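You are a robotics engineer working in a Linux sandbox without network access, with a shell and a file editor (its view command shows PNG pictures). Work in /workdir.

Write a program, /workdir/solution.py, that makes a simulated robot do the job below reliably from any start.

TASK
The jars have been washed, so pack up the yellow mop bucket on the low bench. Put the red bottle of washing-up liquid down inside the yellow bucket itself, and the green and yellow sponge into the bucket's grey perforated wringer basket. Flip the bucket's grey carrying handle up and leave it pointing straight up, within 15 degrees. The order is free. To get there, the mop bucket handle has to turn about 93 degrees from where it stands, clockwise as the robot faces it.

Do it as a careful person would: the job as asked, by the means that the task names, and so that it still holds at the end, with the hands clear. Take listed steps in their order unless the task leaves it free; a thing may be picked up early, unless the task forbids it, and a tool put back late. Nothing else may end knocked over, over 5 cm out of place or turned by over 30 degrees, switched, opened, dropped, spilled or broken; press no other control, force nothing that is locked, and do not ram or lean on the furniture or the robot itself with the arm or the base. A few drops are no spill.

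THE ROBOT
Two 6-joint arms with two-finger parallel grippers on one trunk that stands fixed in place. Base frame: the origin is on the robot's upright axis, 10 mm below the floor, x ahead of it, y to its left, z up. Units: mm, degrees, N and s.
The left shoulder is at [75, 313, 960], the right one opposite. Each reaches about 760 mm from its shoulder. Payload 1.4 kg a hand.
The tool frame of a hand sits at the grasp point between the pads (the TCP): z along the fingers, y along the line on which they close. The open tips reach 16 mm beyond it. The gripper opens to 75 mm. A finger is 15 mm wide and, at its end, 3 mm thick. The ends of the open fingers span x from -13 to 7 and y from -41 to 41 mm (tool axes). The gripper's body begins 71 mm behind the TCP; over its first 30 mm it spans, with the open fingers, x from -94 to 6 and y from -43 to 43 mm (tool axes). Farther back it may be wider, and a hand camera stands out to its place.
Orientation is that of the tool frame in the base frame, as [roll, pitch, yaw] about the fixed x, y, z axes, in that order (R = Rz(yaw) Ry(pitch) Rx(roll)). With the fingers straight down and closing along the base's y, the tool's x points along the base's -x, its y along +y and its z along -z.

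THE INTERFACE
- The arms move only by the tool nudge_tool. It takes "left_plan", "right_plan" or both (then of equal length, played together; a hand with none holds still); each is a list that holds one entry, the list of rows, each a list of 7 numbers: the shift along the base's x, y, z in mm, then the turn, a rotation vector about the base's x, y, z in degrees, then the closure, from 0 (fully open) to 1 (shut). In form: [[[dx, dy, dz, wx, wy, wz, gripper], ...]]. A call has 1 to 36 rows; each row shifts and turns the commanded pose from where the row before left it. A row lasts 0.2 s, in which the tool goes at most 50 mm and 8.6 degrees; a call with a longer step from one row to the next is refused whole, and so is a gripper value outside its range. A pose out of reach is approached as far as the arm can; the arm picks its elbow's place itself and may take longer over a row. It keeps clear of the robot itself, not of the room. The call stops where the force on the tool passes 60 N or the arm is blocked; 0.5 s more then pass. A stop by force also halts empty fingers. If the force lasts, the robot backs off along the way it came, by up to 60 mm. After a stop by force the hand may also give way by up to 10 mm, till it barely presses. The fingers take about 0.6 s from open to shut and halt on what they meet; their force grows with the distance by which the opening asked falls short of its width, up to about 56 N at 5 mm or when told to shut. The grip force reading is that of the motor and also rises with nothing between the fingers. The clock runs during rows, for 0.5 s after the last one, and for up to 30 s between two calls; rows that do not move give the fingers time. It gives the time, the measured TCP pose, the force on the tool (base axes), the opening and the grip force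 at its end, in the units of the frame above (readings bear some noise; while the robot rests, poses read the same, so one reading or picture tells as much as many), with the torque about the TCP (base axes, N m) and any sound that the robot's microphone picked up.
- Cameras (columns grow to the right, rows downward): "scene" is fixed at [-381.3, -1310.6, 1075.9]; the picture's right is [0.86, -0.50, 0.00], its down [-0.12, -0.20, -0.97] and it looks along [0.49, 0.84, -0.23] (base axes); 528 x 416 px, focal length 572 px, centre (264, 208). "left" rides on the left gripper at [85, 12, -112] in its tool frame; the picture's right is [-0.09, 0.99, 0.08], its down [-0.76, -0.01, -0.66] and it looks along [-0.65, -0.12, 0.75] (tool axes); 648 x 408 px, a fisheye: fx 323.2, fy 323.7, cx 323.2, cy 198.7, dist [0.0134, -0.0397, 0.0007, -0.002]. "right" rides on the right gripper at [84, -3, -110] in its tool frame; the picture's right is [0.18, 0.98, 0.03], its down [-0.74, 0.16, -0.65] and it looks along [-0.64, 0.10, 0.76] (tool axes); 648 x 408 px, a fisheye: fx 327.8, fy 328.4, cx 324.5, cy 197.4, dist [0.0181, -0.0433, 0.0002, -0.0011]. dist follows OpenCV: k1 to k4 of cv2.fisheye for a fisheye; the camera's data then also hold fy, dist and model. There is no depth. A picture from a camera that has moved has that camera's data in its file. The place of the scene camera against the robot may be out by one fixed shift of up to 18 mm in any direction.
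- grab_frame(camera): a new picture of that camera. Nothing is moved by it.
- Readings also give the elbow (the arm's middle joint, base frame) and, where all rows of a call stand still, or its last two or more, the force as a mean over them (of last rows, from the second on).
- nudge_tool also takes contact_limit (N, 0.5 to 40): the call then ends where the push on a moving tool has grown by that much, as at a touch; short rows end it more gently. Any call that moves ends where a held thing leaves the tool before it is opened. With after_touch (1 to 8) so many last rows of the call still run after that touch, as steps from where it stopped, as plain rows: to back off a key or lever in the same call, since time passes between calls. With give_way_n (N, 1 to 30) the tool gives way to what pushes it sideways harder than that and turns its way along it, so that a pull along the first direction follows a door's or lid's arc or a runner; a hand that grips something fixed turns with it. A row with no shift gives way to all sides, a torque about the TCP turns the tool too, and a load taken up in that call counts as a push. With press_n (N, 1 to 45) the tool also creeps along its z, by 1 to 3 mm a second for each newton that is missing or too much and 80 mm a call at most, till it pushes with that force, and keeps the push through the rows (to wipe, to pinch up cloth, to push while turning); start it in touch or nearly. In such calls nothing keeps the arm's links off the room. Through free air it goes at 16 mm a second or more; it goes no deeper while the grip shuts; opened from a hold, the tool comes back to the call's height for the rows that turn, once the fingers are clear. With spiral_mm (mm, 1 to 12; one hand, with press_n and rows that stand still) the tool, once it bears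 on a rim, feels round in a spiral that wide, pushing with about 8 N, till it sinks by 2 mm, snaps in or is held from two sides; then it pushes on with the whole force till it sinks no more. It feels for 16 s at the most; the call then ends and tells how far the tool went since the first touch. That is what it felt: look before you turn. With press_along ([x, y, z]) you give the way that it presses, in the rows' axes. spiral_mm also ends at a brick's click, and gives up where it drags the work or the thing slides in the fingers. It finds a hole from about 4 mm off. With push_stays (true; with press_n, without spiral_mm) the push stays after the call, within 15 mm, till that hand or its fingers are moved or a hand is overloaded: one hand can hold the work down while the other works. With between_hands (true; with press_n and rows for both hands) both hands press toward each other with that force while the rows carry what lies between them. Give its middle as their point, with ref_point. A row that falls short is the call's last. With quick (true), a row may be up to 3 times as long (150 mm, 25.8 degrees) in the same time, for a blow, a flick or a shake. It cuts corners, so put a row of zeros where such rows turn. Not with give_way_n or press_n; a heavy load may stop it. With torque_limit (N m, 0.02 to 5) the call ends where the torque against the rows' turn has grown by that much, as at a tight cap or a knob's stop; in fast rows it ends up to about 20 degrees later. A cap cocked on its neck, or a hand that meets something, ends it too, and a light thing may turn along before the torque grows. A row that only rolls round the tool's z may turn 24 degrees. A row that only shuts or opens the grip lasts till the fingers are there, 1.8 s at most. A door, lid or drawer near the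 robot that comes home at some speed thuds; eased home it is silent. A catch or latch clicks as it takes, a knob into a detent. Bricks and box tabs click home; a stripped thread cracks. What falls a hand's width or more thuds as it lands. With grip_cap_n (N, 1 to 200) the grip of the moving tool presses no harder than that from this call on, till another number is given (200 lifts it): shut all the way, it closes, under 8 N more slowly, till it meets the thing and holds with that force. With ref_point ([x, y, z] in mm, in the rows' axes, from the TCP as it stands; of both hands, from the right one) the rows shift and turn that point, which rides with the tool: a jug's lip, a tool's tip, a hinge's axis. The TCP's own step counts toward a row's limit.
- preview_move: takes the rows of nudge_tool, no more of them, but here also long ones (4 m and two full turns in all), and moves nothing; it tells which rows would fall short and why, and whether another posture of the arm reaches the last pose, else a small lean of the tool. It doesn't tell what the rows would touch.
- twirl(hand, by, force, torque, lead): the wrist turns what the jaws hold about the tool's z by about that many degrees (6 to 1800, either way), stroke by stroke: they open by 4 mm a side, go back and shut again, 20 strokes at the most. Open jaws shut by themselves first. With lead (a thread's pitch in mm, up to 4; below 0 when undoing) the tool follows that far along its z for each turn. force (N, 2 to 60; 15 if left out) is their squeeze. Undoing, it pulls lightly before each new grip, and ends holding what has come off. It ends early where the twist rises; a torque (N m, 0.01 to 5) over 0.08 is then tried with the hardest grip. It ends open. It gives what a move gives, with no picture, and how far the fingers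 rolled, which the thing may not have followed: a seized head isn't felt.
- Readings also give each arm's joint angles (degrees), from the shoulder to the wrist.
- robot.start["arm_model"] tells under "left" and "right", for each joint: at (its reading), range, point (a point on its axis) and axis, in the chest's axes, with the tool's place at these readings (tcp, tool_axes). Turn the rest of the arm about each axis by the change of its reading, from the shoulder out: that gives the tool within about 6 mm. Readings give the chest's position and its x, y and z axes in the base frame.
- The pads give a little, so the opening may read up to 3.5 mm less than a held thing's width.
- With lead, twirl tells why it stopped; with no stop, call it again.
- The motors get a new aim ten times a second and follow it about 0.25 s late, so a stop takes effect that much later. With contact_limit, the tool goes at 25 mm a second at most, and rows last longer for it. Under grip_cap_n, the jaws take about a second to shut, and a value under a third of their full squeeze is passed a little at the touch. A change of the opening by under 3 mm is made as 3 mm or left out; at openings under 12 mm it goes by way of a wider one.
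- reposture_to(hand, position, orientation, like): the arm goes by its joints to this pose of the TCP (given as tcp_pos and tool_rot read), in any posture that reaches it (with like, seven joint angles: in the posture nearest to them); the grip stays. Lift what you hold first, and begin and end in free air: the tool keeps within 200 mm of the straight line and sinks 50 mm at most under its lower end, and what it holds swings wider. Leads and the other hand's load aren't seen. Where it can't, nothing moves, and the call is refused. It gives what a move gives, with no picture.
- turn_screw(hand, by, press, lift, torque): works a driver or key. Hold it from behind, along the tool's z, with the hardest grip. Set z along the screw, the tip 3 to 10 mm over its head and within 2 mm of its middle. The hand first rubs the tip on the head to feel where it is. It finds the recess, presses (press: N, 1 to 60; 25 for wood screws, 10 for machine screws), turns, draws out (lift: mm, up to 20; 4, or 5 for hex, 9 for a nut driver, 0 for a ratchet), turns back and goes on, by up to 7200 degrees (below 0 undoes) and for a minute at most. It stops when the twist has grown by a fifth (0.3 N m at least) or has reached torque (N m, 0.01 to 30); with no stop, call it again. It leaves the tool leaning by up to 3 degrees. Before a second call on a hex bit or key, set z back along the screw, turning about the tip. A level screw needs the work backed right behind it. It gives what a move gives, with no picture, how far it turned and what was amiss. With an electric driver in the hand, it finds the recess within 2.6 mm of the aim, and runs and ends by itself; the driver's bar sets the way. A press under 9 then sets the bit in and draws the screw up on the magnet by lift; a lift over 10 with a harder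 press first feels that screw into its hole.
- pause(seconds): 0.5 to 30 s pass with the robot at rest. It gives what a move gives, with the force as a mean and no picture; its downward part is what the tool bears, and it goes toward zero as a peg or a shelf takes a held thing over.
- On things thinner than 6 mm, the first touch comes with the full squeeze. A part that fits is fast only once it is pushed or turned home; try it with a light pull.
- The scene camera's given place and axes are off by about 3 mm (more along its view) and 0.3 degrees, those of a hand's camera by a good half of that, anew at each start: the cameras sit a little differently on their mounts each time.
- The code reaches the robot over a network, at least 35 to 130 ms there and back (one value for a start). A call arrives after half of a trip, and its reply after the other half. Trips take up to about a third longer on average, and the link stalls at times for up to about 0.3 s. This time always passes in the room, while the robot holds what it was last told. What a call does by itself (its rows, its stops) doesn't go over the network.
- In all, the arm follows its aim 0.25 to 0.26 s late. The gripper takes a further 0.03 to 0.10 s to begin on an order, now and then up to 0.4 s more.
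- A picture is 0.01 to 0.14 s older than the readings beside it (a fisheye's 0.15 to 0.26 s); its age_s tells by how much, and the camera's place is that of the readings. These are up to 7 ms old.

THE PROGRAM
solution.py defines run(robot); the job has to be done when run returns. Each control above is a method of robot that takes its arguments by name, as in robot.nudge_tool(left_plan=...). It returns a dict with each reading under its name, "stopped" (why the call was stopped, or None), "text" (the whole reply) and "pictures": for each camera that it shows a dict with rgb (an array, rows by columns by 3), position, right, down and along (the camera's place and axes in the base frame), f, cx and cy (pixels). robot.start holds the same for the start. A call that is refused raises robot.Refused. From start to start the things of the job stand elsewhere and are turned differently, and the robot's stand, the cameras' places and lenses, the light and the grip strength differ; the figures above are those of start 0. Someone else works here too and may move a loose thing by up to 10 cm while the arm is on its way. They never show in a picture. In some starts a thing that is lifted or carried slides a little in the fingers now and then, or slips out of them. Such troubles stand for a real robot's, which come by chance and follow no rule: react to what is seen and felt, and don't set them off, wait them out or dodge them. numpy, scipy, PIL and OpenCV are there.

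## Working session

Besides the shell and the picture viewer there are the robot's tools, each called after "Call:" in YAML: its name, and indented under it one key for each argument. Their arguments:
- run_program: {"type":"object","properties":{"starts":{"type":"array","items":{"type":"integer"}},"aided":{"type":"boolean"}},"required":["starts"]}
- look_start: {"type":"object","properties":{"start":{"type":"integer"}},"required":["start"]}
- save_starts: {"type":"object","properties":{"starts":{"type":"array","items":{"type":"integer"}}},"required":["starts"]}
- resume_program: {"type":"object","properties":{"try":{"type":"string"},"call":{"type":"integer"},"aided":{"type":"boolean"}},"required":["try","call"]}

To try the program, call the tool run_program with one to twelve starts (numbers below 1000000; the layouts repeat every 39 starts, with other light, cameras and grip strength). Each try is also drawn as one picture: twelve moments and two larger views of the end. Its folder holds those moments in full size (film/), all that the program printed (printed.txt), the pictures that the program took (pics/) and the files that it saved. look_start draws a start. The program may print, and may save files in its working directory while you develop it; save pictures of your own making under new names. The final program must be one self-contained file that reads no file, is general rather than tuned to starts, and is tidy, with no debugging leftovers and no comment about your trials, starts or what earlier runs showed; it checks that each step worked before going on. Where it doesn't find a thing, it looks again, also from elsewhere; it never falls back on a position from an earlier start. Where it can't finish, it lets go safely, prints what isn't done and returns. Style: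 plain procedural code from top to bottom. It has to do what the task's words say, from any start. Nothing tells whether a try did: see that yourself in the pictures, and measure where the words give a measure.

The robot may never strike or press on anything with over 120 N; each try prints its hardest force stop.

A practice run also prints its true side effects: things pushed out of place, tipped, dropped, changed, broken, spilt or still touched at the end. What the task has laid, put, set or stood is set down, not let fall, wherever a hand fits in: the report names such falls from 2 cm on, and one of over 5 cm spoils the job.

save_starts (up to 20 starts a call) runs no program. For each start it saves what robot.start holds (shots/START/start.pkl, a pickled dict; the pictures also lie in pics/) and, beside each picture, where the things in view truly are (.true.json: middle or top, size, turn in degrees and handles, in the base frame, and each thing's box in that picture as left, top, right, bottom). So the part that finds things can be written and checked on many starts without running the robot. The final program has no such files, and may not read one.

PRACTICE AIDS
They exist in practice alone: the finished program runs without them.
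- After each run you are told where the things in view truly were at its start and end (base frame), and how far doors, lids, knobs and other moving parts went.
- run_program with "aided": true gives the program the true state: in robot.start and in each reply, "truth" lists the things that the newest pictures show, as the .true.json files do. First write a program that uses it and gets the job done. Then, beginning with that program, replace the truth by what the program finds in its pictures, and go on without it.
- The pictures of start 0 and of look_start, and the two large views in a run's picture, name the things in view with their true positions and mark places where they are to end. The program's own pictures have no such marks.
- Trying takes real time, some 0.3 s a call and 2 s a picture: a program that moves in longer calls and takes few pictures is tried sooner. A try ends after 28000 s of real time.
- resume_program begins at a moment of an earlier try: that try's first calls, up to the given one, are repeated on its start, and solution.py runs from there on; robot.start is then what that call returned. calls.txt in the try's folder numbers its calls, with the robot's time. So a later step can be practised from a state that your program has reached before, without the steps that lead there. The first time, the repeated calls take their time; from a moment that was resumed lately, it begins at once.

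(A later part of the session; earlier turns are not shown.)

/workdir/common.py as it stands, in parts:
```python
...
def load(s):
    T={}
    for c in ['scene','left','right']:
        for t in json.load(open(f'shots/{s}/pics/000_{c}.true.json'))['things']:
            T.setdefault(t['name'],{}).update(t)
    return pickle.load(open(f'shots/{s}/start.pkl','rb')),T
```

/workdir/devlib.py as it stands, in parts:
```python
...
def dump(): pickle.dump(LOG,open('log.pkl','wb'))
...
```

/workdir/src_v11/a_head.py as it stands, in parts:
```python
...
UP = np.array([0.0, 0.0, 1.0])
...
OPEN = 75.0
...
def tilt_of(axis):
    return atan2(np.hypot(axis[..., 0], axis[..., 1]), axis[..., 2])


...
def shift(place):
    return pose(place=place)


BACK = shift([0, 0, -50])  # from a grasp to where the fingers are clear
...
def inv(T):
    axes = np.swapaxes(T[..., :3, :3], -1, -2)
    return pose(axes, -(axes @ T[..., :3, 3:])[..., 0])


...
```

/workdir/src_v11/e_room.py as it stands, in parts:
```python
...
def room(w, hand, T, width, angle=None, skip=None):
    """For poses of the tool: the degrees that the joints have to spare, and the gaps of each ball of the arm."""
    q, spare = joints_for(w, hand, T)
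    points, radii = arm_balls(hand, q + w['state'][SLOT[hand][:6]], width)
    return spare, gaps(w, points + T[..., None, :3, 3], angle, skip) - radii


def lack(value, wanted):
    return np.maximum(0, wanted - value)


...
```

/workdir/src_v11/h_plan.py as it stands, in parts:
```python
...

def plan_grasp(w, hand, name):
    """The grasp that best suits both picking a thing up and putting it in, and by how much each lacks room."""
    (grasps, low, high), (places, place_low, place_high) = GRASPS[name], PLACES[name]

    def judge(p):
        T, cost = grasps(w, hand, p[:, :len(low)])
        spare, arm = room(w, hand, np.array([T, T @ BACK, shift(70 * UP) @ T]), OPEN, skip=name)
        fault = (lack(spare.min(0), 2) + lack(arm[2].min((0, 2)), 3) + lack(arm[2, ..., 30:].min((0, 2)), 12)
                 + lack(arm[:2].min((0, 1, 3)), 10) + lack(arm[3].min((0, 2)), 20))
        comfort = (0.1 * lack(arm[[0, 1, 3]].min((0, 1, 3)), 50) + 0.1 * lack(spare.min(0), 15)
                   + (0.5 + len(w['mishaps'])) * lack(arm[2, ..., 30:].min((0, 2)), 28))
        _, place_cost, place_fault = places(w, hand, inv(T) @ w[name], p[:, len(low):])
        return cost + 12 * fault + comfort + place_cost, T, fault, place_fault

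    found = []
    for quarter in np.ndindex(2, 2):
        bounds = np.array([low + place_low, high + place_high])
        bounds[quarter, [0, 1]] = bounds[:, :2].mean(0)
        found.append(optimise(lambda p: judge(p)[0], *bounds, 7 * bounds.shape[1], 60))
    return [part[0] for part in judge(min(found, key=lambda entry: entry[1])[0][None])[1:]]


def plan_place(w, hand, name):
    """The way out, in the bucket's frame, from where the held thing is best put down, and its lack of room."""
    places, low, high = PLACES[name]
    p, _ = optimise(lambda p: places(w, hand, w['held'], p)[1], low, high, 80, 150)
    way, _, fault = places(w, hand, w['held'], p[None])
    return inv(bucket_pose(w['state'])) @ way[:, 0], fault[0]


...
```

```bash
cd /workdir && cat src/e_room.py; ls runs | tail -12; ls runs/062*7838*; cat dev.py | head -80
```

```text
# ---------------------------------------------------------------- room to move

def box_gap(*beyond):
    """The signed distance to a box, from how far a point lies beyond it along each axis."""
    beyond = np.array(np.broadcast_arrays(*beyond))
    return np.sqrt((np.maximum(beyond, 0) ** 2).sum(0)) + np.minimum(beyond.max(0), 0)


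def ellipse_gap(x, y, a, b):
    k = np.hypot(x / a, y / b) + 1e-9
    return k * (k - 1) / (np.hypot(x / a ** 2, y / b ** 2) + 1e-11)


def bucket_gap(points):
    """The distance from points in the bucket's frame to the bucket with its basket."""
    x, y, z = np.moveaxis(points, -1, 0)
    wall = ellipse_gap(x, y, *WALL_TOP[:2]) + 0.075 * np.maximum(WALL_TOP[2] - z, 0)
    r = np.hypot(x - BASKET_X, y)
    up_basket = np.clip(0.31 * (r - 63) + 0.95 * (z - 156), 0, 139)
    from_clips = np.minimum(abs(x - BASKET_X), abs(y) + 99 * (x < 0))
    return np.min([box_gap(abs(wall) - 2, z - 270), box_gap(abs(wall - 4) - 6, abs(z - 262) - 8),
                   np.hypot(r - 63 - 0.31 * up_basket, z - 156 - 0.95 * up_basket) - 2,
                   box_gap(r - 63, abs(z - 155) - 2), box_gap(abs(r - 108) - 4, abs(z - 287) - 4),
                   box_gap(abs(r - 118) - 13, from_clips - 25, abs(z - 276) - 14),
                   box_gap(abs(abs(x) - 190) - 12, abs(y) - 16, abs(z - 250) - 20)], axis=0)


def handle_gap(points):
    """The distance from points in the handle's frame to the handle."""
    x, y, z = np.moveaxis(points, -1, 0)
    return box_gap(abs(ellipse_gap(x, y, *HANDLE[:2])) - HANDLE_BAR[0], y - 8, abs(z) - HANDLE_BAR[1])


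def hand_balls(width):
    """The gripper as balls (x, y, z, radius) in the tool's frame. The first 12 are its fingertips."""
    tip = [(4, 2, 13, 2), (-6, 2, 14, 2), (4, 3, 2, 3), (-13, 3, 1, 3), (3, 5, -10, 4), (-19, 4, -11, 4)]
    finger = [(1, 7, -24, 6), (-28, 5, -26, 5), (0, 10, -39, 8), (-42, 6, -42, 6), (-2, 12, -57, 10),
              (-25, 12, -58, 10), (-48, 11, -58, 10), (-68, 9, -58, 8), (-88, 6, -62, 6)]
    fingers = (np.array(tip + finger)[:, None] + [0, width / 2, 0, 0]) * [[1, 1, 1, 1], [1, -1, 1, 1]]
    body = [(x, y, -81, 12) for x in (-6, -27, -48, -69) for y in (-36, -12, 12, 36) if abs(y) > 12 or x in (-6, -69)]
    motor = [(-44, 0, z, 32) for z in (-112, -142, -172)]
    camera = [(x, 0, -128 + x / 12, 7) for x in (0, 20, 40, 60)] + [(88, 0, -118, 22)]
    return np.vstack([fingers.reshape(-1, 4), body, motor, camera])


def arm_balls(hand, q, width):
    """Centres, measured from the grasp point, and radii of balls that fill the gripper, the wrist and the forearm."""
    tool, (elbow, pitch, yaw, motor) = arm_shape(hand, q)
    balls = hand_balls(width)
    links = [motor, (yaw + pitch) / 2] + [pitch + s * (elbow - pitch) for s in (0, 0.15, 0.3, 0.5, 0.7)]
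    centres = np.concatenate([carry(tool, balls[:, :3]), np.stack(links, -2)], -2)
    return centres - tool[..., None, :3, 3], np.r_[balls[:, 3], [38] * len(links)]


def thing_balls(name):
    """Centres and radii of balls that fill a thing, about its middle."""
    if name == 'sponge':
        return vec(*np.meshgrid([-40, -14, 14, 40], [-25, 0, 25], [-10, 10])).reshape(-1, 3), np.full(24, 5)
    body = vec(*np.meshgrid([-14, 14], [0], [-92, -65, -38, -10, 18])).reshape(-1, 3)
    return np.vstack([body, vec(0, 0, [50, 75, 100])]), np.r_[[25] * 10, 25, 17, 15]


def gaps(w, points, angle=None, skip=None):
    """How far points are from the bucket, from its handle, from the bench, and from all else but the thing `skip`:
    the robot's trunk and shoulders, the screens that hang over the back of the bench, the jar and the bottle."""
    local = carry(inv(bucket_pose(w['state'])), points)
    (x, y, z), height = np.moveaxis(points, -1, 0), local[..., 2]
    others = [box_gap(x - 175, abs(y) - 420, abs(z - 835) - 38) - 15, np.hypot(x, y) - 75,
              box_gap(np.hypot(x - ARM_BASE['left'][0], abs(y) - ARM_BASE['left'][1]) - 55, abs(z - 935) - 65),
              box_gap(590 - np.hypot(x, y), 750 - height)]
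    if w['jar'] is not None:
        beside = np.hypot(x - w['jar'][0], y - w['jar'][1]) - np.interp(height, *JAR)
        others.append(box_gap(beside, height - JAR[0][-1]))
    if w['bottle'] is not None and skip != 'bottle':
        x, y, z = np.moveaxis(carry(inv(w['bottle']), points), -1, 0)
        others.append(box_gap(np.hypot(x, y) - np.interp(z, [20, 80], [38, 15]), abs(z) - 113))
    on_handle = carry(inv(handle_frame(w['handle'] if angle is None else angle)), local)
    return np.array([bucket_gap(local), handle_gap(on_handle), height - 3, np.min(others, axis=0)])


def room(w, hand, T, width, angle=None, skip=None):
    """For poses of the tool: the degrees that the joints have to spare, and the gaps of each ball of the arm."""
    q, spare = joints_for(w, hand, T)
    points, radii = arm_balls(hand, q + w['state'][SLOT[hand][:6]], width)
    return spare, gaps(w, points + T[..., None, :3, 3], angle, skip) - radii


def lack(value, wanted):
    return np.maximum(0, wanted - value)


def optimise(cost, low, high, rounds=60, size=120):
    """Differential evolution within bounds. `cost` takes all candidates at once."""
    random = np.random.default_rng(0)
    crowd = random.uniform(low, high, (8 * size, len(low)))
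    costs = cost(crowd)
    crowd, costs = crowd[np.argsort(costs)[:size]], np.sort(costs)[:size]
    for _ in range(rounds):
        leaders = crowd[random.choice(np.argsort(costs)[:size // 6], size)]
        step = leaders - crowd + random.permutation(crowd) - random.permutation(crowd)
        step *= random.uniform(0.3, 0.9, (size, 1)) * (random.random(crowd.shape) < 0.9)
        trial = np.clip(crowd + step, low, high)
        trial_costs = cost(trial)
        better = trial_costs < costs
        crowd[better], costs[better] = trial[better], trial_costs[better]
    return crowd[costs.argmin()], costs.min()
061_start7836
061_start7842
062_start117
062_start156
062_start7826
062_start7833
062_start7838
062_start7839
062_start7840
062_start7841
062_start7844
062_start7845
calls.pkl
calls.txt
film
film.png
full.txt
log.pkl
pics
printed.txt
solution.py


# ================= DEV wrapper
import pickle as _pk, traceback as _tb, time as _time, copy as _copy, sys as _sys
class _Spy:
    def __init__(s, robot):
        s.r=robot; s.start=robot.start; s.Refused=robot.Refused; s.log=[]; s.calls=[]; s.last=dict(robot.start); s.truth={}; s.w=None
        s.note(robot.start)
        for c,p in robot.start['pictures'].items(): s.pic(c,p)
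    def note(s,r):
        for t in r.get('truth') or []: s.truth.setdefault(t['name'],{}).update(t)
    def pic(s,c,p):
        st=[f.name for f in _tb.extract_stack() if f.name not in('call','wrapped','pic','grab','look','run','attempt','<module>') and not f.name.startswith('_run')]
        s.log.append(dict(tag=f"c{len(s.calls)} {'/'.join(st[-2:])}",cam=c,pic=p,truth=_copy.deepcopy(s.truth),w=s.w and _copy.deepcopy({k:v for k,v in s.w.items() if k!='read'}),read={k:v for k,v in s.last.items() if k not in('pictures','truth','text')}))
    def __getattr__(s,name):
        def call(**kw):
            r=getattr(s.r,name)(**kw); s.last.update(r); s.note(r)
            s.calls.append((name,kw,{k:v for k,v in r.items() if k!='pictures'}))
            if name=='grab_frame': s.pic(kw['camera'],r['pictures'][kw['camera']])
            else:
                x=[l for l in r['text'].splitlines() if not l.startswith(('t:','left_','right_','chest','left joints allow','right joints allow','stops so far','stopped','hardest'))]
                if x: print('!',len(s.calls)-1,' / '.join(x))
            return r
        return call
def _tt(n):
    t=SPY.truth.get({'bottle':'washing-up liquid'}.get(n,n))
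    if not t: return np.zeros(3),0,0
    if n=='bottle': return np.array(t['centre']),t['yaw'],t['tilt']
    c=np.array(t['corners'])[:,:2];d=max([c[1]-c[0],c[2]-c[1]],key=np.linalg.norm)
    return np.array(t['centre']),atan2(d[1],d[0]),t['top_z']-t['centre'][2]
def _e(n,P):
    if P is None: return 'None'
    c,y,t=_tt(n); return f"{P[:3,3]-c} dyaw {(atan2(P[1,0],P[0,0])-y+90)%180-90:.0f} tilt {np.degrees(np.arccos(np.clip(P[2,2],-1,1))):.0f}/{t}"
def _B(w):
    hd=SPY.truth.get('mop bucket handle')
    return f"B {w['state'][:3]-hd['pivot']+246*UP} {hd['pivot'][:2]} {hd['now']}" if hd else f"B {w['state'][:4]}"
def _h(w,h): return f"{h[0]} lag {lag(w,h)} w {w['read'][h+'_width']} {w['read'][h+'_grasp_force']}"
def _P(*a): print(f"[{len(SPY.log)-1} c{len(SPY.calls)} t{SPY.last['t']:.0f}]",*a)
def _hook(name,after,before=None):
    f=globals()[name]
    def wrapped(*a,**k):
        if before: before(*a,**k)
        r=f(*a,**k)
        if after: after(r,*a,**k)
        return r
    globals()[name]=wrapped
_M={}
_hook('make_view',lambda r,w,*a:setattr(SPY,'w',w))
_hook('fit_thing',lambda r,*a:_M.update(m=round(r[1],2)))
_hook('optimise',lambda r,*a:_M.update(p=r[0],c=round(r[1],1)))
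_hook('spot_thing',lambda r,w,v,n:_P('spot',n,v['camera'],_e(n,r),_M.get('m'),_B(w)))
_hook('refit_thing',lambda r,w,v,n,*a:_P('refit',n,r,_M.get('m'),'was',_e(n,w[n]),_B(w)))
_hook('spot_jar',lambda r,*a:_P('jar',r,SPY.truth.get('jar lid',{}).get('centre')))
_hook('search_bucket',lambda r,w,v:print('SEARCH' if len(SPY.log)>3 else 'search',len(SPY.log)-1,r,w['state'][:4]-_M['s'],_B(w)),lambda w,v:_M.update(s=w['state'][:4].copy()))
_hook('plan_grasp',lambda r,w,h,n:_P('plan',n,h,np.round(r[1:],1),'q',joints_for(w,h,r[0])[0].round(),'held',(inv(r[0])@w[n])[:3,3].round()))
_hook('plan_place',lambda r,w,h,n:_P('place',round(r[1],1),_M['p'],_h(w,h),f"W {w[h]['weight']:.1f}",_e(n,tool_pose(w,h)@w['held'])))
_hook('plan_push',lambda r,w,h,s,d,*a,**k:_P('push',h,carry(inv(bucket_pose(w['state'])),s[None])[0].round(),round(r[0]),_M['p'].round(1)))
_hook('plan_wipe',lambda r,w,h,s:_P('wipe',h,round(r[0]),_M['p'].round(),round(span(h,_tt('sponge')[0]))))
def _iou(r,a,b):
    z=outline(b,[carry(inv(b['mount']),vec(*np.meshgrid([-45,45],[-35,35],[-30,45])).reshape(-1,3))])*b['free']
    f,s=(cv2.morphologyEx((v['sponge']>.08)*z,cv2.MORPH_OPEN,np.ones((15,15)))>0 for v in(a,b));_P('along',r,f.sum(),s.sum(),round((f&s).sum()/((f|s).sum()+1),2),'z',round(_tt('sponge')[0][2]-SPY.w['state'][2]))
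_hook('sponge_comes_along',_iou)
_hook('plan_drag',lambda r,w,h,s:_P('push',h,'[drag]',round(r[0]),_M['p'].round()))
_hook('plan_hoist',lambda r,w,h:_P('standup',h,round(r[0]),_M['p'].round(),round(span(h,r[1][0,:3,3]))))
_hook('spot_swivel',lambda r,w,v:_P('swivel',_M['p'],_M['m'],_e('bottle',tool_pose(w,v['camera'])@r)))
_hook('plan_handle',lambda r,w,h:_P('plan_handle',h,round(r[0],1),r[1].round()))
_hook('spot_handle',lambda r,w,v:print('handle',np.round(r),_B(w)))
_hook('is_packed',lambda r,rb,w,n:_M.pop('ip') and _P('packed',n,r,carry(inv(bucket_pose(w['state'])),_tt(n)[0][None])[0],_tt(n)[2],_B(w)),lambda rb,w,n:_M.update(ip=n in w['carrier']))
_hook('slide_bucket',lambda r,rb,w,s:print('drawn',s,w['state'][:3]-w['home'],round(w['state'][3]),_B(w)))
def _grip(r,rb,w,h,width,*a):
    fn=_sys._getframe(2).f_code.co_name
    if fn in('take_hold','set_down','stand_up','drag'): rb.grab_frame(camera=h); _P('grip',fn,_h(w,h),_B(w))
_hook('set_grip',_grip)
_hook('settle',lambda r,rb,w,h:np.linalg.norm(lag(w,h))>5 and _P('  settle',_h(w,h),round(w[h]['weight'],1)))
def _sl(r,rb,w,h,*a):
    fn=_sys._getframe(2).f_code.co_name
    if fn in('move_in','haul'): fn=_sys._getframe(3).f_code.co_name
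    if fn!='slide': _P('  mv',fn,_h(w,h),_e(w['holding'][1],tool_pose(w,h)@w['held']) if w['holding'] else '',_B(w))
_hook('slide',_sl);_hook('follow',lambda r,rb,w,h,*a:_sys._getframe(2).f_code.co_name in('slide','travel','settle') or _P('  fl',_sys._getframe(2).f_code.co_name,_h(w,h),_B(w)))
_run=run
```

```bash
cd /workdir && export OMP_NUM_THREADS=1 OPENBLAS_NUM_THREADS=1 && cat > t95.py <<'EOF'
import pickle,glob,os
out=[]
for f in sorted(glob.glob('runs/*/log.pkl')):
    try: L=pickle.load(open(f,'rb'))
    except Exception as e: continue
    for i,l in enumerate(L):
        if 'pick_up' in l['tag'] and l['w'] and l['w'].get('sponge') is not None and l['cam']=='right' and 'pick_up' not in L[i-1]['tag']:
            out.append((f[5:-8],i,dict(l['w'],read=l['read']),l['truth'].get('jar lid',{}).get('centre')))
pickle.dump(out,open('sp_states.pkl','wb'));print(len(out),[o[0] for o in out])
EOF
python t95.py
```

```text
29 ['018_start18', '021_start7', '022_start16', '022_start18', '023_start32', '023_start35', '023_start37', '036_start81', '048_start2052', '048_start2060', '050_start3908', '050_start3908', '050_start3908', '050_start3908', '050_start3908', '060_start7836', '060_start7839', '062_start117', '062_start156', '062_start7826', '062_start7833', '062_start7833', '062_start7838', '062_start7838', '062_start7839', '062_start7840', '062_start7841', '062_start7844', '062_start7845']
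```

```bash
cd /workdir && export OMP_NUM_THREADS=1 OPENBLAS_NUM_THREADS=1 && cat > t96.py <<'EOF'
from lib import *
import inspect as I
S=pickle.load(open('sp_states.pkl','rb'))
src=open('src/h_plan.py').read()
a=src.index('def plan_grasp');b=src.index('def plan_place')
old=src[a:b]
new=old.replace("+ (0.5 + len(w['mishaps'])) * lack(arm[2, ..., 30:].min((0, 2)), 28))","+ (0.5 + len(w['mishaps'])) * (lack(arm[2, ..., 30:].min((0, 2)), 28) + lack(arm[3].min((0, 2)), 45)))").replace('def plan_grasp','def plan_new')
assert new!=old
exec(new)
seen=set()
for run,i,w,J in S:
    if run<'036' or run in seen: continue
    seen.add(run)
    w['mishaps']=[];s=run
    for f in (plan_grasp,plan_new):
        T,f1,f2=f(w,'right','sponge')
        sp,arm=room(w,'right',np.array([T,T@BACK,shift(70*UP)@T]),OPEN,skip='sponge')
        g=room(dict(w,jar=np.array(J[:2])),'right',np.array([T,T@BACK,shift(70*UP)@T]),OPEN,skip='sponge')[1][3].min() if J else 0
        s+=f" | f {f1:.1f} {f2:.1f} gap {arm[3].min():.0f} true {g:.0f} held {(inv(T)@w['sponge'])[:3,3].round()} tilt {tilt_of(-T[:3,2]):.0f}"
    print(s)
EOF
python t96.py
```

```text
036_start81 | f 0.6 1.1 gap 20 true 20 held [-22.  -1.   7.] tilt 8 | f 0.6 0.8 gap 91 true 94 held [-22.  -1.   7.] tilt 9
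048_start2052 | f 0.0 0.0 gap 62 true 62 held [-19.  -0.  13.] tilt 28 | f 0.0 0.0 gap 62 true 62 held [-19.  -0.  13.] tilt 27
048_start2060 | f 0.0 1.3 gap 122 true 122 held [27.  0.  7.] tilt 6 | f 0.0 1.4 gap 122 true 122 held [27. -0.  6.] tilt 6
050_start3908 | f 0.0 0.0 gap 63 true 74 held [-19.  -0.  19.] tilt 39 | f 0.0 0.0 gap 63 true 74 held [-19.  -0.  19.] tilt 39
060_start7836 | f 0.0 0.0 gap 62 true 67 held [-20.  -0.  11.] tilt 22 | f 0.0 0.0 gap 62 true 67 held [-20.  -0.  11.] tilt 22
060_start7839 | f 0.0 0.5 gap 86 true 71 held [-18.  -1.  21.] tilt 42 | f 0.0 0.5 gap 86 true 71 held [-18.  -1.  21.] tilt 42
062_start117 | f 0.0 0.0 gap 62 true 75 held [-17.   2.  22.] tilt 44 | f 0.0 0.0 gap 62 true 75 held [-17.   2.  22.] tilt 44
062_start156 | f 0.0 0.0 gap 62 true 88 held [25.  0. 10.] tilt 13 | f 0.0 0.0 gap 62 true 87 held [25. -0. 10.] tilt 13
062_start7826 | f 0.0 2.3 gap 20 true 24 held [-21.   1.  16.] tilt 28 | f 0.0 4.4 gap 55 true 58 held [-7. -0.  5.] tilt 6
062_start7833 | f 0.0 0.1 gap 31 true 58 held [-17.   0.  22.] tilt 43 | f 0.0 0.0 gap 37 true 65 held [-18.   0.  22.] tilt 43
062_start7838 | f 0.0 2.4 gap 26 true 8 held [-15.  -1.  19.] tilt 42 | f 0.7 12.3 gap 75 true 57 held [-2. -0.  4.] tilt 33
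062_start7839 | f 0.2 0.0 gap 90 true 76 held [22.  0. 12.] tilt 20 | f 0.2 0.0 gap 90 true 76 held [22.  0. 12.] tilt 20
062_start7840 | f 0.0 0.0 gap 24 true 26 held [-19.   0.  12.] tilt 26 | f 0.0 0.0 gap 100 true 100 held [-23.  -1.  10.] tilt 15
062_start7841 | f 0.0 1.0 gap 20 true 34 held [27.  0.  7.] tilt 7 | f 0.0 2.6 gap 45 true 58 held [25. -0.  5.] tilt 2
062_start7844 | f 0.0 0.1 gap 91 true 91 held [26.  1. 10.] tilt 12 | f 0.0 0.1 gap 91 true 91 held [26.  1. 10.] tilt 12
062_start7845 | f 0.1 1.1 gap 116 true 108 held [26. -1. 11.] tilt 16 | f 0.1 1.1 gap 116 true 108 held [26. -1. 11.] tilt 16
```

```bash
cd /workdir && export OMP_NUM_THREADS=1 OPENBLAS_NUM_THREADS=1 && cat > t96.py <<'EOF'
from lib import *
S=pickle.load(open('sp_states.pkl','rb'))
src=open('src/h_plan.py').read()
a=src.index('def plan_grasp');b=src.index('def plan_place')
old=src[a:b].replace("    return [part[0]","    print('   ',np.round([c for _,c in found]),end='')\n    return [part[0]")
F=[]
for k,m in((0,45),(0.25,45),(0.5,45),(0.5,40)):
    new=old.replace("+ (0.5 + len(w['mishaps'])) * lack(arm[2, ..., 30:].min((0, 2)), 28))",f"+ (0.5 + len(w['mishaps'])) * lack(arm[2, ..., 30:].min((0, 2)), 28) + {k}*lack(arm[3].min((0, 2)), {m}))")
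    exec(new);F.append(plan_grasp)
for run,i,w,J in S:
    if run[-4:] not in('7826','7838','7840','7841','rt81'): continue
    w['mishaps']=[];print(run,i)
    for f in F:
        T,f1,f2=f(w,'right','sponge')
        sp,arm=room(w,'right',np.array([T,T@BACK,shift(70*UP)@T]),OPEN,skip='sponge')
        g=room(dict(w,jar=np.array(J[:2])),'right',np.array([T,T@BACK,shift(70*UP)@T]),OPEN,skip='sponge')[1][3].min() if J else 0
        print(f" | f {f1:.1f} {f2:.1f} gap {arm[3].min():.0f} true {g:.0f} held {(inv(T)@w['sponge'])[:3,3].round()} tilt {tilt_of(-T[:3,2]):.0f}")
EOF
python t96.py; grep -n "plan sponge\|Mishap\|wipe\|drawn" runs/062_start7838/full.txt | cut -c1-170
```

```text
036_start81 29
    [76. 43. 81. 45.] | f 0.6 1.1 gap 20 true 20 held [-22.  -1.   7.] tilt 8
    [76. 49. 80. 41.] | f 0.6 0.8 gap 91 true 94 held [-22.  -1.   7.] tilt 9
    [76. 54. 81. 41.] | f 0.6 0.8 gap 91 true 94 held [-22.  -1.   7.] tilt 9
    [76. 51. 81. 43.] | f 0.6 1.4 gap 91 true 94 held [-22.  -1.   8.] tilt 10
062_start7826 33
    [ 81.  74. 106. 111.] | f 0.0 2.3 gap 20 true 24 held [-21.   1.  16.] tilt 28
    [ 81.  79. 112. 116.] | f 0.0 5.4 gap 45 true 48 held [-17.   0.  10.] tilt 19
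    [ 82.  78. 118. 125.] | f 0.0 4.4 gap 55 true 58 held [-7. -0.  5.] tilt 6
    [ 82.  80. 116. 119.] | f 0.0 5.6 gap 45 true 49 held [-6.  0.  7.] tilt 20
062_start7838 21
    [ 94.  66. 135. 168.] | f 0.0 2.4 gap 26 true 8 held [-15.  -1.  19.] tilt 42
    [109. 107. 141. 177.] | f 0.0 9.1 gap 51 true 34 held [-1. -0.  3.] tilt 41
    [108. 107. 147. 182.] | f 0.7 12.3 gap 75 true 57 held [-2. -0.  4.] tilt 33
    [103.  65. 145. 179.] | f 0.0 2.0 gap 42 true 24 held [-18.   1.  21.] tilt 41
062_start7838 27
    [44. 31. 78. 82.] | f 0.0 0.0 gap 40 true 20 held [-11.  -0.  28.] tilt 33
    [44. 31. 85. 87.] | f 0.0 0.0 gap 46 true 27 held [-1. -0. 23.] tilt 32
    [44. 31. 86. 91.] | f 0.0 0.0 gap 46 true 26 held [-0. -0. 23.] tilt 32
    [44. 31. 84. 88.] | f 0.0 0.0 gap 41 true 21 held [-11.   0.  28.] tilt 34
062_start7840 44
    [76. 21. 63. 30.] | f 0.0 0.0 gap 24 true 26 held [-19.   0.  12.] tilt 26
    [71. 28. 65. 32.] | f 0.0 0.0 gap 27 true 29 held [-20.   1.  13.] tilt 24
    [68. 35. 64. 31.] | f 0.0 0.0 gap 100 true 100 held [-23.  -1.  10.] tilt 15
    [66. 26. 63. 31.] | f 0.0 0.0 gap 40 true 42 held [-13.   2.  11.] tilt 28
062_start7841 23
    [ 88. 127.  79. 127.] | f 0.0 1.0 gap 20 true 34 held [27.  0.  7.] tilt 7
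    [ 87. 126.  86. 127.] | f 0.0 1.2 gap 23 true 36 held [27. -0.  7.] tilt 7
    [ 89. 127.  88. 127.] | f 0.0 2.6 gap 45 true 58 held [25. -0.  5.] tilt 2
    [ 88. 126.  86. 128.] | f 0.0 1.9 gap 40 true 53 held [28.  0.  5.] tilt 2
8:[11 c22 t65] plan sponge right [0.  9.2] q [ 16. 114.  46.  10.  83. -35.] held [11.  0.  2.]
9:[11 c22 t65] plan sponge right [0.  9.8] q [  6. 109.  80. -41.  64. -39.] held [-9. -0. 12.]
10:[11 c22 t65] plan sponge right [0.  0.3] q [  4. 110.  83. -47.  61. -42.] held [-17.  -1.  21.]
27:drawn [-49. -10.  -0.] [-48.  -11.1   2.8] 9 B [-0.4 -1.3  5. ] [523.0, 20.0] 93.0
29:[20 c48 t145] plan sponge right [0.  2.4] q [  3. 111.  82. -44.  58. -40.] held [-15.  -1.  19.]
49:Mishap: the fingers did not get round the sponge
52:[26 c68 t182] plan sponge right [0. 0.] q [  9. 102.  81. -25.  62. -53.] held [-9. -0. 27.]
89:drawn [48.5 11.  -0. ] [-4.8 -4.4  1.9] 9 B [-0.3 -0.6  4.1] [566.0, 26.0] 93.0
```

```bash
cd /workdir && python - <<'EOF'
s=open('src/h_plan.py').read()
a="""                   + (0.5 + len(w['mishaps'])) * lack(arm[2, ..., 30:].min((0, 2)), 28))"""
b="""                   + 0.6 * lack(arm[3].min((0, 2)), 40)
                   + (0.5 + len(w['mishaps'])) * lack(arm[2, ..., 30:].min((0, 2)), 28))"""
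assert s.count(a)==1
open('src/h_plan.py','w').write(s.replace(a,b))
EOF
cat src/*.py > solution.py; awk 'length>120' solution.py; python -c "import ast;ast.parse(open('solution.py').read())"; wc solution.py; rm -rf src_v12; cp -r src src_v12
```

```text
 1656 11635 84697 solution.py
```

Call:
run_program:
  starts: [7848,7849,7850,7851,7852,7853,7854,7855,7856,7857,7858,7859]

```text
start 7848: the program ran to its end; ended at 589 s after 254 calls; force stops 0; side effects: none; picture: runs/063_start7848/film.png
truly, at the start (base frame, mm): washing-up liquid middle [468.0, 341.0, 490.0], turned -23.0 degrees; mop bucket top [442.0, 52.0, 381.0], turned 6.0 degrees; sponge middle [528.0, -305.0, 394.0]; mop bucket top [597.0, 67.0, 534.0], turned 6.0 degrees; mop bucket handle middle [542.0, -31.0, 619.0], turned to 93.0 degrees (shut 93.0, open -93.0); mop bucket middle [532.0, 61.0, 522.0], turned 6.0 degrees
truly, at the end (base frame, mm): washing-up liquid middle [442.0, 23.0, 494.0], turned -17.0 degrees; sponge middle [600.0, 63.0, 551.0]; mop bucket top [603.0, 58.0, 534.0], turned 11.0 degrees; mop bucket handle middle [539.0, 43.0, 716.0], turned to 1.3 degrees (shut 93.0, open -93.0); jar lid middle [553.0, -616.0, 794.0], turned -123.0 degrees
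truly, parts that move: mop bucket handle turns from 93 (shut) to -93 (open) degrees: 93 at the start, 1.3 to 93 on the way, 1.3 at the end
Mishap: stopped in row 11 (left hand): the held thing left the tool; the commanded pose is now the measured one
Mishap: stopped in row 9 (left hand): the held thing left the tool; the commanded pose is now the measured one
Done: the bucket is packed and its handle is up.

start 7849: the program ran to its end; ended at 594 s after 220 calls; force stops 0; side effects: none; picture: runs/063_start7849/film.png
truly, at the start (base frame, mm): washing-up liquid middle [534.0, 383.0, 496.0], turned 71.0 degrees; mop bucket top [640.0, 171.0, 388.0], turned -169.0 degrees; sponge middle [612.0, -180.0, 400.0]; mop bucket top [487.0, 141.0, 541.0], turned -169.0 degrees; mop bucket handle middle [533.0, 245.0, 625.0], turned to 93.0 degrees (shut 93.0, open -93.0)
truly, at the end (base frame, mm): washing-up liquid middle [649.0, 170.0, 500.0], turned 99.0 degrees; mop bucket top [616.0, 166.0, 388.0], turned -173.0 degrees; sponge middle [458.0, 148.0, 557.0]; mop bucket top [462.0, 148.0, 541.0], turned -173.0 degrees; mop bucket handle middle [526.0, 157.0, 723.0], turned to 0.9 degrees (shut 93.0, open -93.0); jar lid middle [557.0, -482.0, 801.0], turned -105.0 degrees
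truly, parts that move: mop bucket handle turns from 93 (shut) to -93 (open) degrees: 93 at the start, 0.9 to 93 on the way, 0.9 at the end
Done: the bucket is packed and its handle is up.

start 7850: the program ran to its end; ended at 385 s after 150 calls; force stops 0; side effects: none; picture: runs/063_start7850/film.png
truly, at the start (base frame, mm): washing-up liquid middle [46.0, 557.0, 487.0], turned -70.0 degrees; mop bucket top [418.0, 464.0, 378.0], turned -123.0 degrees; sponge middle [585.0, 127.0, 390.0]; mop bucket top [334.0, 334.0, 531.0], turned -123.0 degrees; mop bucket handle middle [291.0, 438.0, 615.0], turned to 93.0 degrees (shut 93.0, open -93.0)
truly, at the end (base frame, mm): washing-up liquid middle [435.0, 489.0, 491.0], turned -34.0 degrees; mop bucket top [424.0, 465.0, 378.0], turned -122.0 degrees; sponge middle [338.0, 328.0, 547.0]; mop bucket top [342.0, 333.0, 531.0], turned -122.0 degrees; mop bucket handle middle [374.0, 389.0, 713.0], turned to 1.4 degrees (shut 93.0, open -93.0)
truly, parts that move: mop bucket handle turns from 93 (shut) to -93 (open) degrees: 93 at the start, 1.4 to 93 on the way, 1.4 at the end
Done: the bucket is packed and its handle is up.

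start 7851: the program ran to its end; ended at 422 s after 188 calls; force stops 0; side effects: none; picture: runs/063_start7851/film.png
truly, at the start (base frame, mm): washing-up liquid middle [342.0, 364.0, 495.0], turned 151.0 degrees; sponge middle [396.0, -144.0, 399.0]; mop bucket top [479.0, 94.0, 540.0], turned 179.0 degrees; mop bucket handle middle [545.0, 186.0, 624.0], turned to 93.0 degrees (shut 93.0, open -93.0)
truly, at the end (base frame, mm): washing-up liquid middle [659.0, 89.0, 499.0], turned 91.0 degrees; sponge middle [478.0, 89.0, 556.0]; mop bucket top [478.0, 94.0, 540.0], turned 179.0 degrees; mop bucket handle middle [542.0, 93.0, 722.0], turned to 0.2 degrees (shut 93.0, open -93.0); jar lid middle [510.0, -564.0, 800.0], turned -40.0 degrees
truly, parts that move: mop bucket handle turns from 93 (shut) to -93 (open) degrees: 93 at the start, 0.2 to 93 on the way, 0.2 at the end
Done: the bucket is packed and its handle is up.

start 7852: the program ran to its end; ended at 516 s after 207 calls; force stops 0; side effects: none; picture: runs/063_start7852/film.png
truly, at the start (base frame, mm): washing-up liquid middle [429.0, 295.0, 497.0], turned 115.0 degrees; sponge middle [458.0, -137.0, 401.0]; mop bucket top [588.0, 80.0, 542.0], turned 4.0 degrees; mop bucket handle middle [530.0, -16.0, 626.0], turned to 93.0 degrees (shut 93.0, open -93.0)
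truly, at the end (base frame, mm): washing-up liquid middle [428.0, 54.0, 501.0], turned 175.0 degrees; sponge middle [583.0, 77.0, 558.0]; mop bucket top [587.0, 77.0, 542.0], turned 5.0 degrees; mop bucket handle middle [522.0, 71.0, 724.0], turned to 0.3 degrees (shut 93.0, open -93.0); jar lid middle [648.0, -467.0, 802.0], turned -98.0 degrees
truly, parts that move: mop bucket handle turns from 93 (shut) to -93 (open) degrees: 93 at the start, 0.3 to 93 on the way, 0.3 at the end
Mishap: stopped in row 20 (left hand): the held thing left the tool; the commanded pose is now the measured one
Mishap: a pose is out of reach
Done: the bucket is packed and its handle is up.

start 7853: the program ran to its end; ended at 441 s after 197 calls; force stops 0; side effects: none; picture: runs/063_start7853/film.png
truly, at the start (base frame, mm): washing-up liquid middle [605.0, 348.0, 501.0], turned -124.0 degrees; mop bucket top [637.0, 45.0, 393.0], turned -175.0 degrees; sponge middle [556.0, -199.0, 405.0]; mop bucket top [482.0, 32.0, 546.0], turned -175.0 degrees; mop bucket handle middle [539.0, 130.0, 630.0], turned to 93.0 degrees (shut 93.0, open -93.0); jar lid middle [570.0, -505.0, 806.0], turned -83.0 degrees
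truly, at the end (base frame, mm): washing-up liquid middle [638.0, 65.0, 505.0], turned -66.0 degrees; sponge middle [474.0, 40.0, 562.0]; mop bucket top [480.0, 41.0, 546.0], turned -175.0 degrees; mop bucket handle middle [545.0, 50.0, 728.0], turned to 2.0 degrees (shut 93.0, open -93.0); jar lid middle [570.0, -505.0, 806.0], turned -83.0 degrees
truly, parts that move: mop bucket handle turns from 93 (shut) to -93 (open) degrees: 93 at the start, 2 to 93 on the way, 2 at the end
Done: the bucket is packed and its handle is up.

start 7854: the program ran to its end; ended at 314 s after 155 calls; force stops 0; side effects: none; picture: runs/063_start7854/film.png
truly, at the start (base frame, mm): washing-up liquid middle [528.0, 198.0, 495.0], turned 59.0 degrees; mop bucket top [442.0, -30.0, 387.0], turned -8.0 degrees; sponge middle [451.0, -243.0, 399.0]; mop bucket top [595.0, -52.0, 540.0], turned -8.0 degrees; mop bucket handle middle [517.0, -135.0, 624.0], turned to 93.0 degrees (shut 93.0, open -93.0); jar lid middle [553.0, -550.0, 800.0], turned -46.0 degrees
truly, at the end (base frame, mm): washing-up liquid middle [440.0, -36.0, 499.0], turned 142.0 degrees; sponge middle [594.0, -44.0, 556.0]; mop bucket top [595.0, -52.0, 540.0], turned -8.0 degrees; mop bucket handle middle [531.0, -42.0, 721.0], turned to -0.5 degrees (shut 93.0, open -93.0); jar lid middle [553.0, -550.0, 800.0], turned -46.0 degrees
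truly, parts that move: mop bucket handle turns from 93 (shut) to -93 (open) degrees: 93 at the start, -0.5 to 93 on the way, -0.5 at the end
Mishap: stopped in row 12 (left hand): the held thing left the tool; the commanded pose is now the measured one
Done: the bucket is packed and its handle is up.

start 7855: the program ran to its end; ended at 323 s after 151 calls; force stops 0; side effects: none; picture: runs/063_start7855/film.png
truly, at the start (base frame, mm): washing-up liquid middle [494.0, 365.0, 486.0], turned -77.0 degrees; mop bucket top [586.0, 99.0, 377.0], turned -169.0 degrees; sponge middle [441.0, -146.0, 390.0]; mop bucket top [434.0, 70.0, 530.0], turned -169.0 degrees; mop bucket handle middle [480.0, 173.0, 614.0], turned to 93.0 degrees (shut 93.0, open -93.0)
truly, at the end (base frame, mm): washing-up liquid middle [600.0, 109.0, 490.0], turned -64.0 degrees; sponge middle [437.0, 71.0, 547.0]; mop bucket top [434.0, 68.0, 530.0], turned -169.0 degrees; mop bucket handle middle [497.0, 84.0, 712.0], turned to 1.9 degrees (shut 93.0, open -93.0); jar lid middle [503.0, -590.0, 790.0], turned -86.0 degrees
truly, parts that move: mop bucket handle turns from 93 (shut) to -93 (open) degrees: 93 at the start, 1.9 to 93 on the way, 1.9 at the end
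Done: the bucket is packed and its handle is up.

start 7856: the program ran to its end; ended at 411 s after 173 calls; force stops 0; side effects: none; picture: runs/063_start7856/film.png
truly, at the start (base frame, mm): washing-up liquid middle [536.0, 434.0, 501.0], turned -146.0 degrees; sponge middle [433.0, -164.0, 404.0]; mop bucket top [514.0, 123.0, 545.0], turned -172.0 degrees; mop bucket handle middle [566.0, 224.0, 629.0], turned to 93.0 degrees (shut 93.0, open -93.0)
truly, at the end (base frame, mm): washing-up liquid middle [686.0, 153.0, 505.0], turned -87.0 degrees; sponge middle [527.0, 137.0, 561.0]; mop bucket top [521.0, 133.0, 545.0], turned -174.0 degrees; mop bucket handle middle [586.0, 139.0, 727.0], turned to -0.1 degrees (shut 93.0, open -93.0)
truly, parts that move: mop bucket handle turns from 93 (shut) to -93 (open) degrees: 93 at the start, -0.1 to 93 on the way, -0.1 at the end
Done: the bucket is packed and its handle is up.

start 7857: the program ran to its end; ended at 293 s after 133 calls; force stops 0; side effects: none; picture: runs/063_start7857/film.png
truly, at the start (base frame, mm): washing-up liquid middle [450.0, 424.0, 503.0], turned 2.0 degrees; sponge middle [421.0, -188.0, 407.0]; mop bucket top [475.0, 16.0, 548.0], turned -87.0 degrees; mop bucket handle middle [379.0, 76.0, 632.0], turned to 93.0 degrees (shut 93.0, open -93.0); mop bucket middle [471.0, 81.0, 536.0], turned -87.0 degrees; jar lid middle [604.0, -450.0, 808.0], turned -51.0 degrees
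truly, at the end (base frame, mm): washing-up liquid middle [471.0, 174.0, 507.0], turned 130.0 degrees; sponge middle [483.0, 11.0, 564.0]; mop bucket top [476.0, 14.0, 548.0], turned -87.0 degrees; mop bucket handle middle [469.0, 78.0, 729.0], turned to 2.8 degrees (shut 93.0, open -93.0); jar lid middle [604.0, -450.0, 808.0], turned -51.0 degrees
truly, parts that move: mop bucket handle turns from 93 (shut) to -93 (open) degrees: 93 at the start, 2.8 to 93 on the way, 2.8 at the end
Done: the bucket is packed and its handle is up.

start 7858: the program ran to its end; ended at 359 s after 153 calls; force stops 0; side effects: none; picture: runs/063_start7858/film.png
truly, at the start (base frame, mm): washing-up liquid middle [551.0, 301.0, 492.0], turned -80.0 degrees; mop bucket top [475.0, 44.0, 383.0], turned -6.0 degrees; sponge middle [501.0, -204.0, 395.0]; mop bucket top [630.0, 29.0, 536.0], turned -6.0 degrees; mop bucket handle middle [556.0, -57.0, 620.0], turned to 93.0 degrees (shut 93.0, open -93.0)
truly, at the end (base frame, mm): washing-up liquid middle [476.0, 46.0, 496.0], turned -85.0 degrees; sponge middle [633.0, 25.0, 552.0]; mop bucket top [631.0, 28.0, 536.0], turned -6.0 degrees; mop bucket handle middle [566.0, 36.0, 718.0], turned to -0.2 degrees (shut 93.0, open -93.0)
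truly, parts that move: mop bucket handle turns from 93 (shut) to -93 (open) degrees: 93 at the start, -0.2 to 93 on the way, -0.2 at the end
Done: the bucket is packed and its handle is up.

start 7859: the program ran to its end; ended at 430 s after 181 calls; force stops 0; side effects: none; picture: runs/063_start7859/film.png
truly, at the start (base frame, mm): washing-up liquid middle [529.0, 232.0, 487.0], turned -93.0 degrees; sponge middle [412.0, -291.0, 391.0]; mop bucket handle middle [552.0, -91.0, 616.0], turned to 93.0 degrees (shut 93.0, open -93.0); jar lid middle [502.0, -590.0, 792.0], turned -64.0 degrees
truly, at the end (base frame, mm): washing-up liquid middle [473.0, 50.0, 491.0], turned -25.0 degrees; sponge middle [615.0, -6.0, 548.0]; mop bucket top [616.0, -14.0, 532.0], turned -23.0 degrees; mop bucket handle middle [557.0, 13.0, 714.0], turned to -0.4 degrees (shut 93.0, open -93.0); jar lid middle [502.0, -590.0, 792.0], turned -64.0 degrees
truly, parts that move: mop bucket handle turns from 93 (shut) to -93 (open) degrees: 93 at the start, -0.4 to 93 on the way, -0.4 at the end
Done: the bucket is packed and its handle is up.
```

View /workdir/runs/063_start7848/film.png

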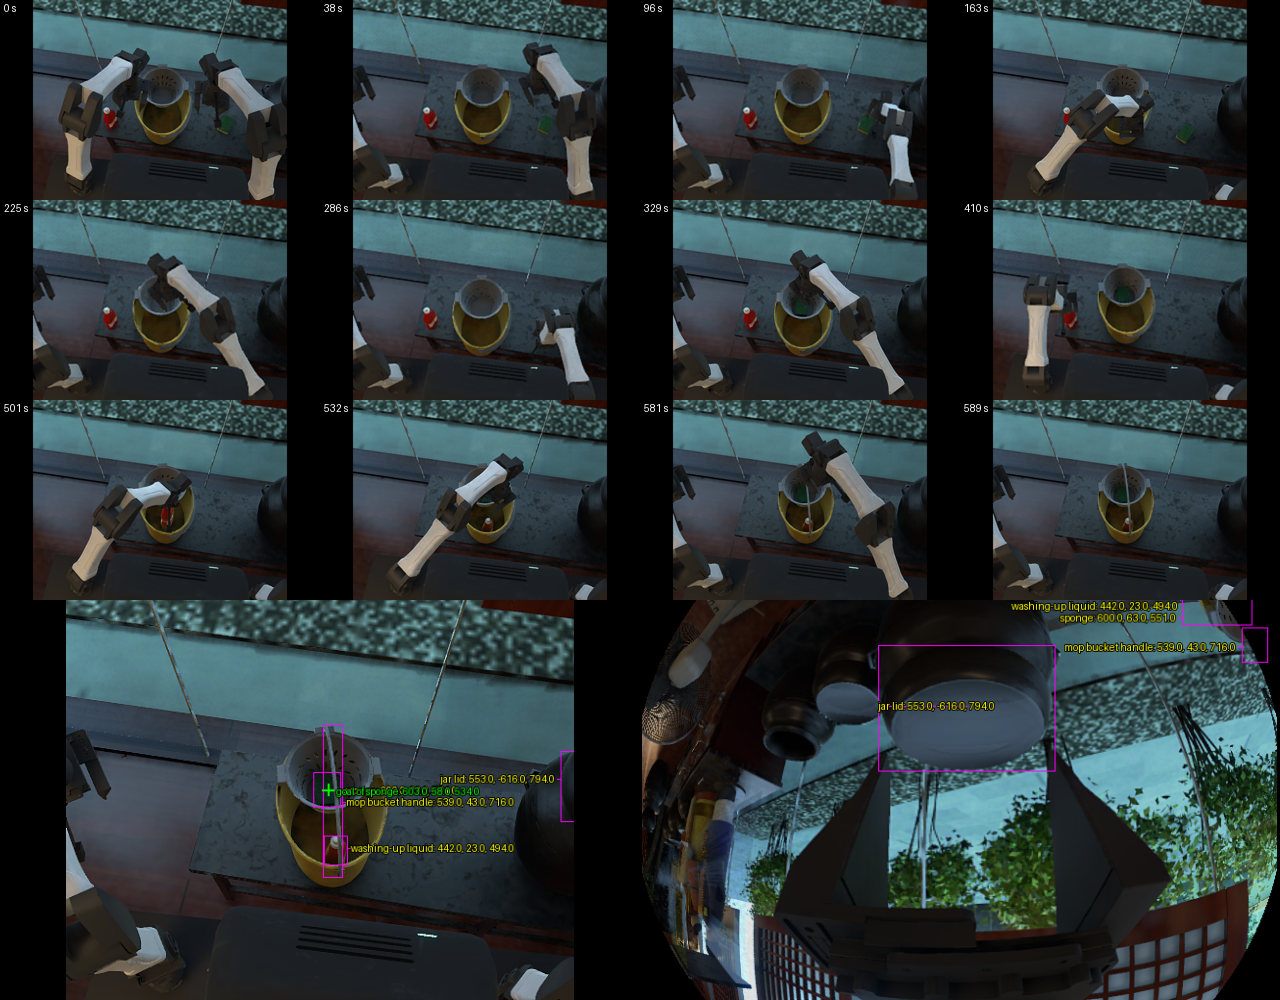

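View /workdir/runs/063_start7852/film.png

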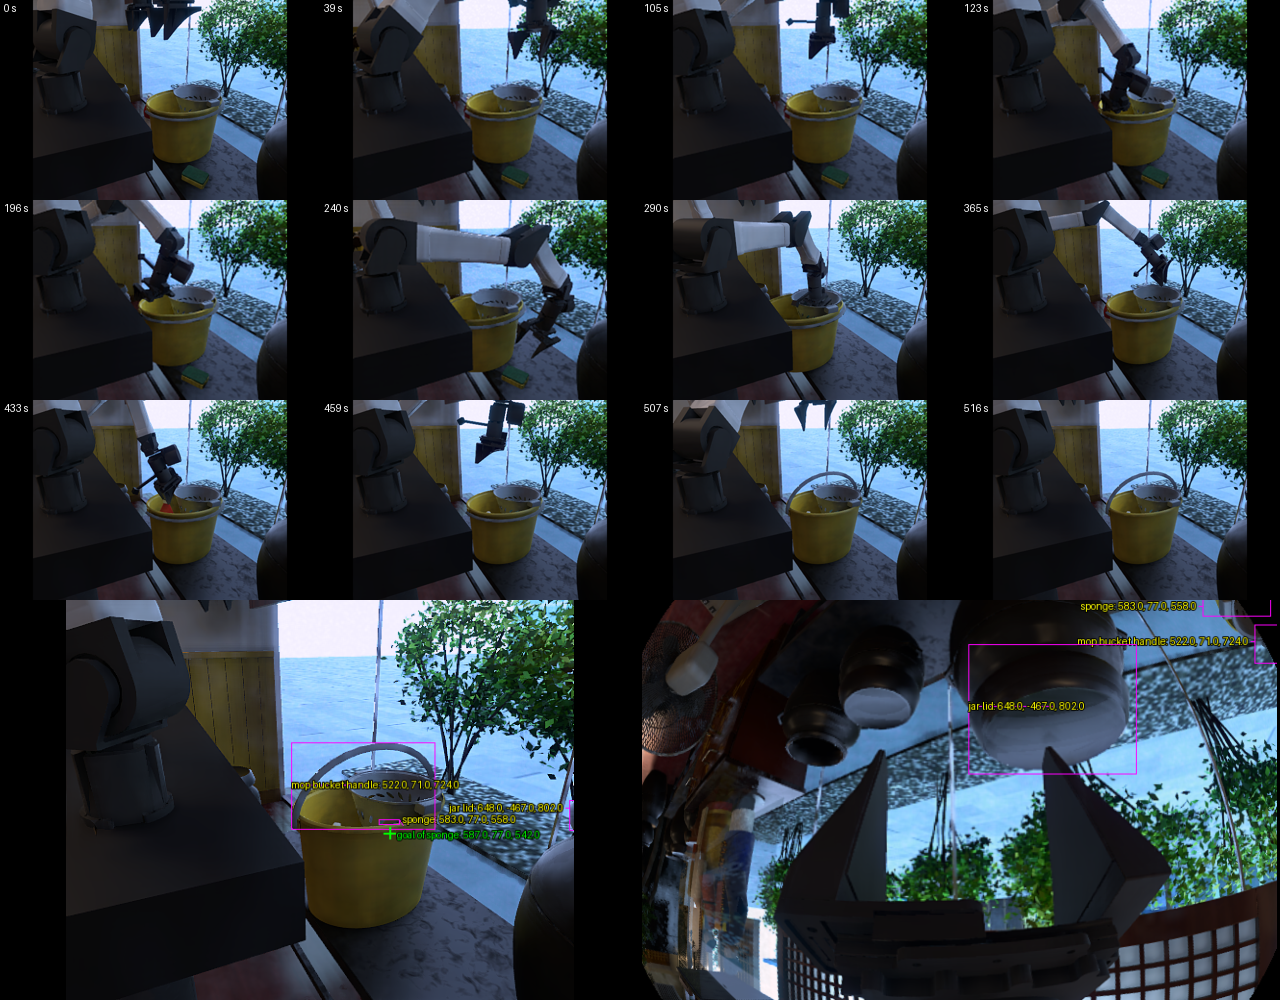

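```bash
cd /workdir; for s in 7848 7852 7854; do echo == $s; grep -n -i "left the tool\|out of reach\|stop" runs/063_start$s/calls.txt | cut -c1-200 | head; done; head -c 600 runs/063_start7848/calls.txt
```

```text
== 7848
== 7852
== 7854
1 0.8 s reposture_to
2 1.5 s reposture_to
3 3.4 s grab_frame
4 8.6 s nudge_tool
5 10.4 s nudge_tool
6 10.5 s grab_frame
7 15.2 s nudge_tool
8 15.2 s grab_frame
9 23.2 s nudge_tool
10 23.2 s grab_frame
11 32.3 s nudge_tool
12 38.4 s nudge_tool
13 38.5 s grab_frame
14 44.2 s nudge_tool
15 44.2 s grab_frame
16 52.2 s nudge_tool
17 53.2 s nudge_tool
18 53.2 s grab_frame
19 54.1 s grab_frame
20 60.2 s nudge_tool
21 60.2 s grab_frame
22 90.4 s nudge_tool
23 94.0 s nudge_tool
24 95.2 s nudge_tool
25 96.1 s nudge_tool
26 97.3 s nudge_tool
27 101.7 s nudge_tool
28 108.8 s nudge_tool
29 114.0 s nudge_to
```

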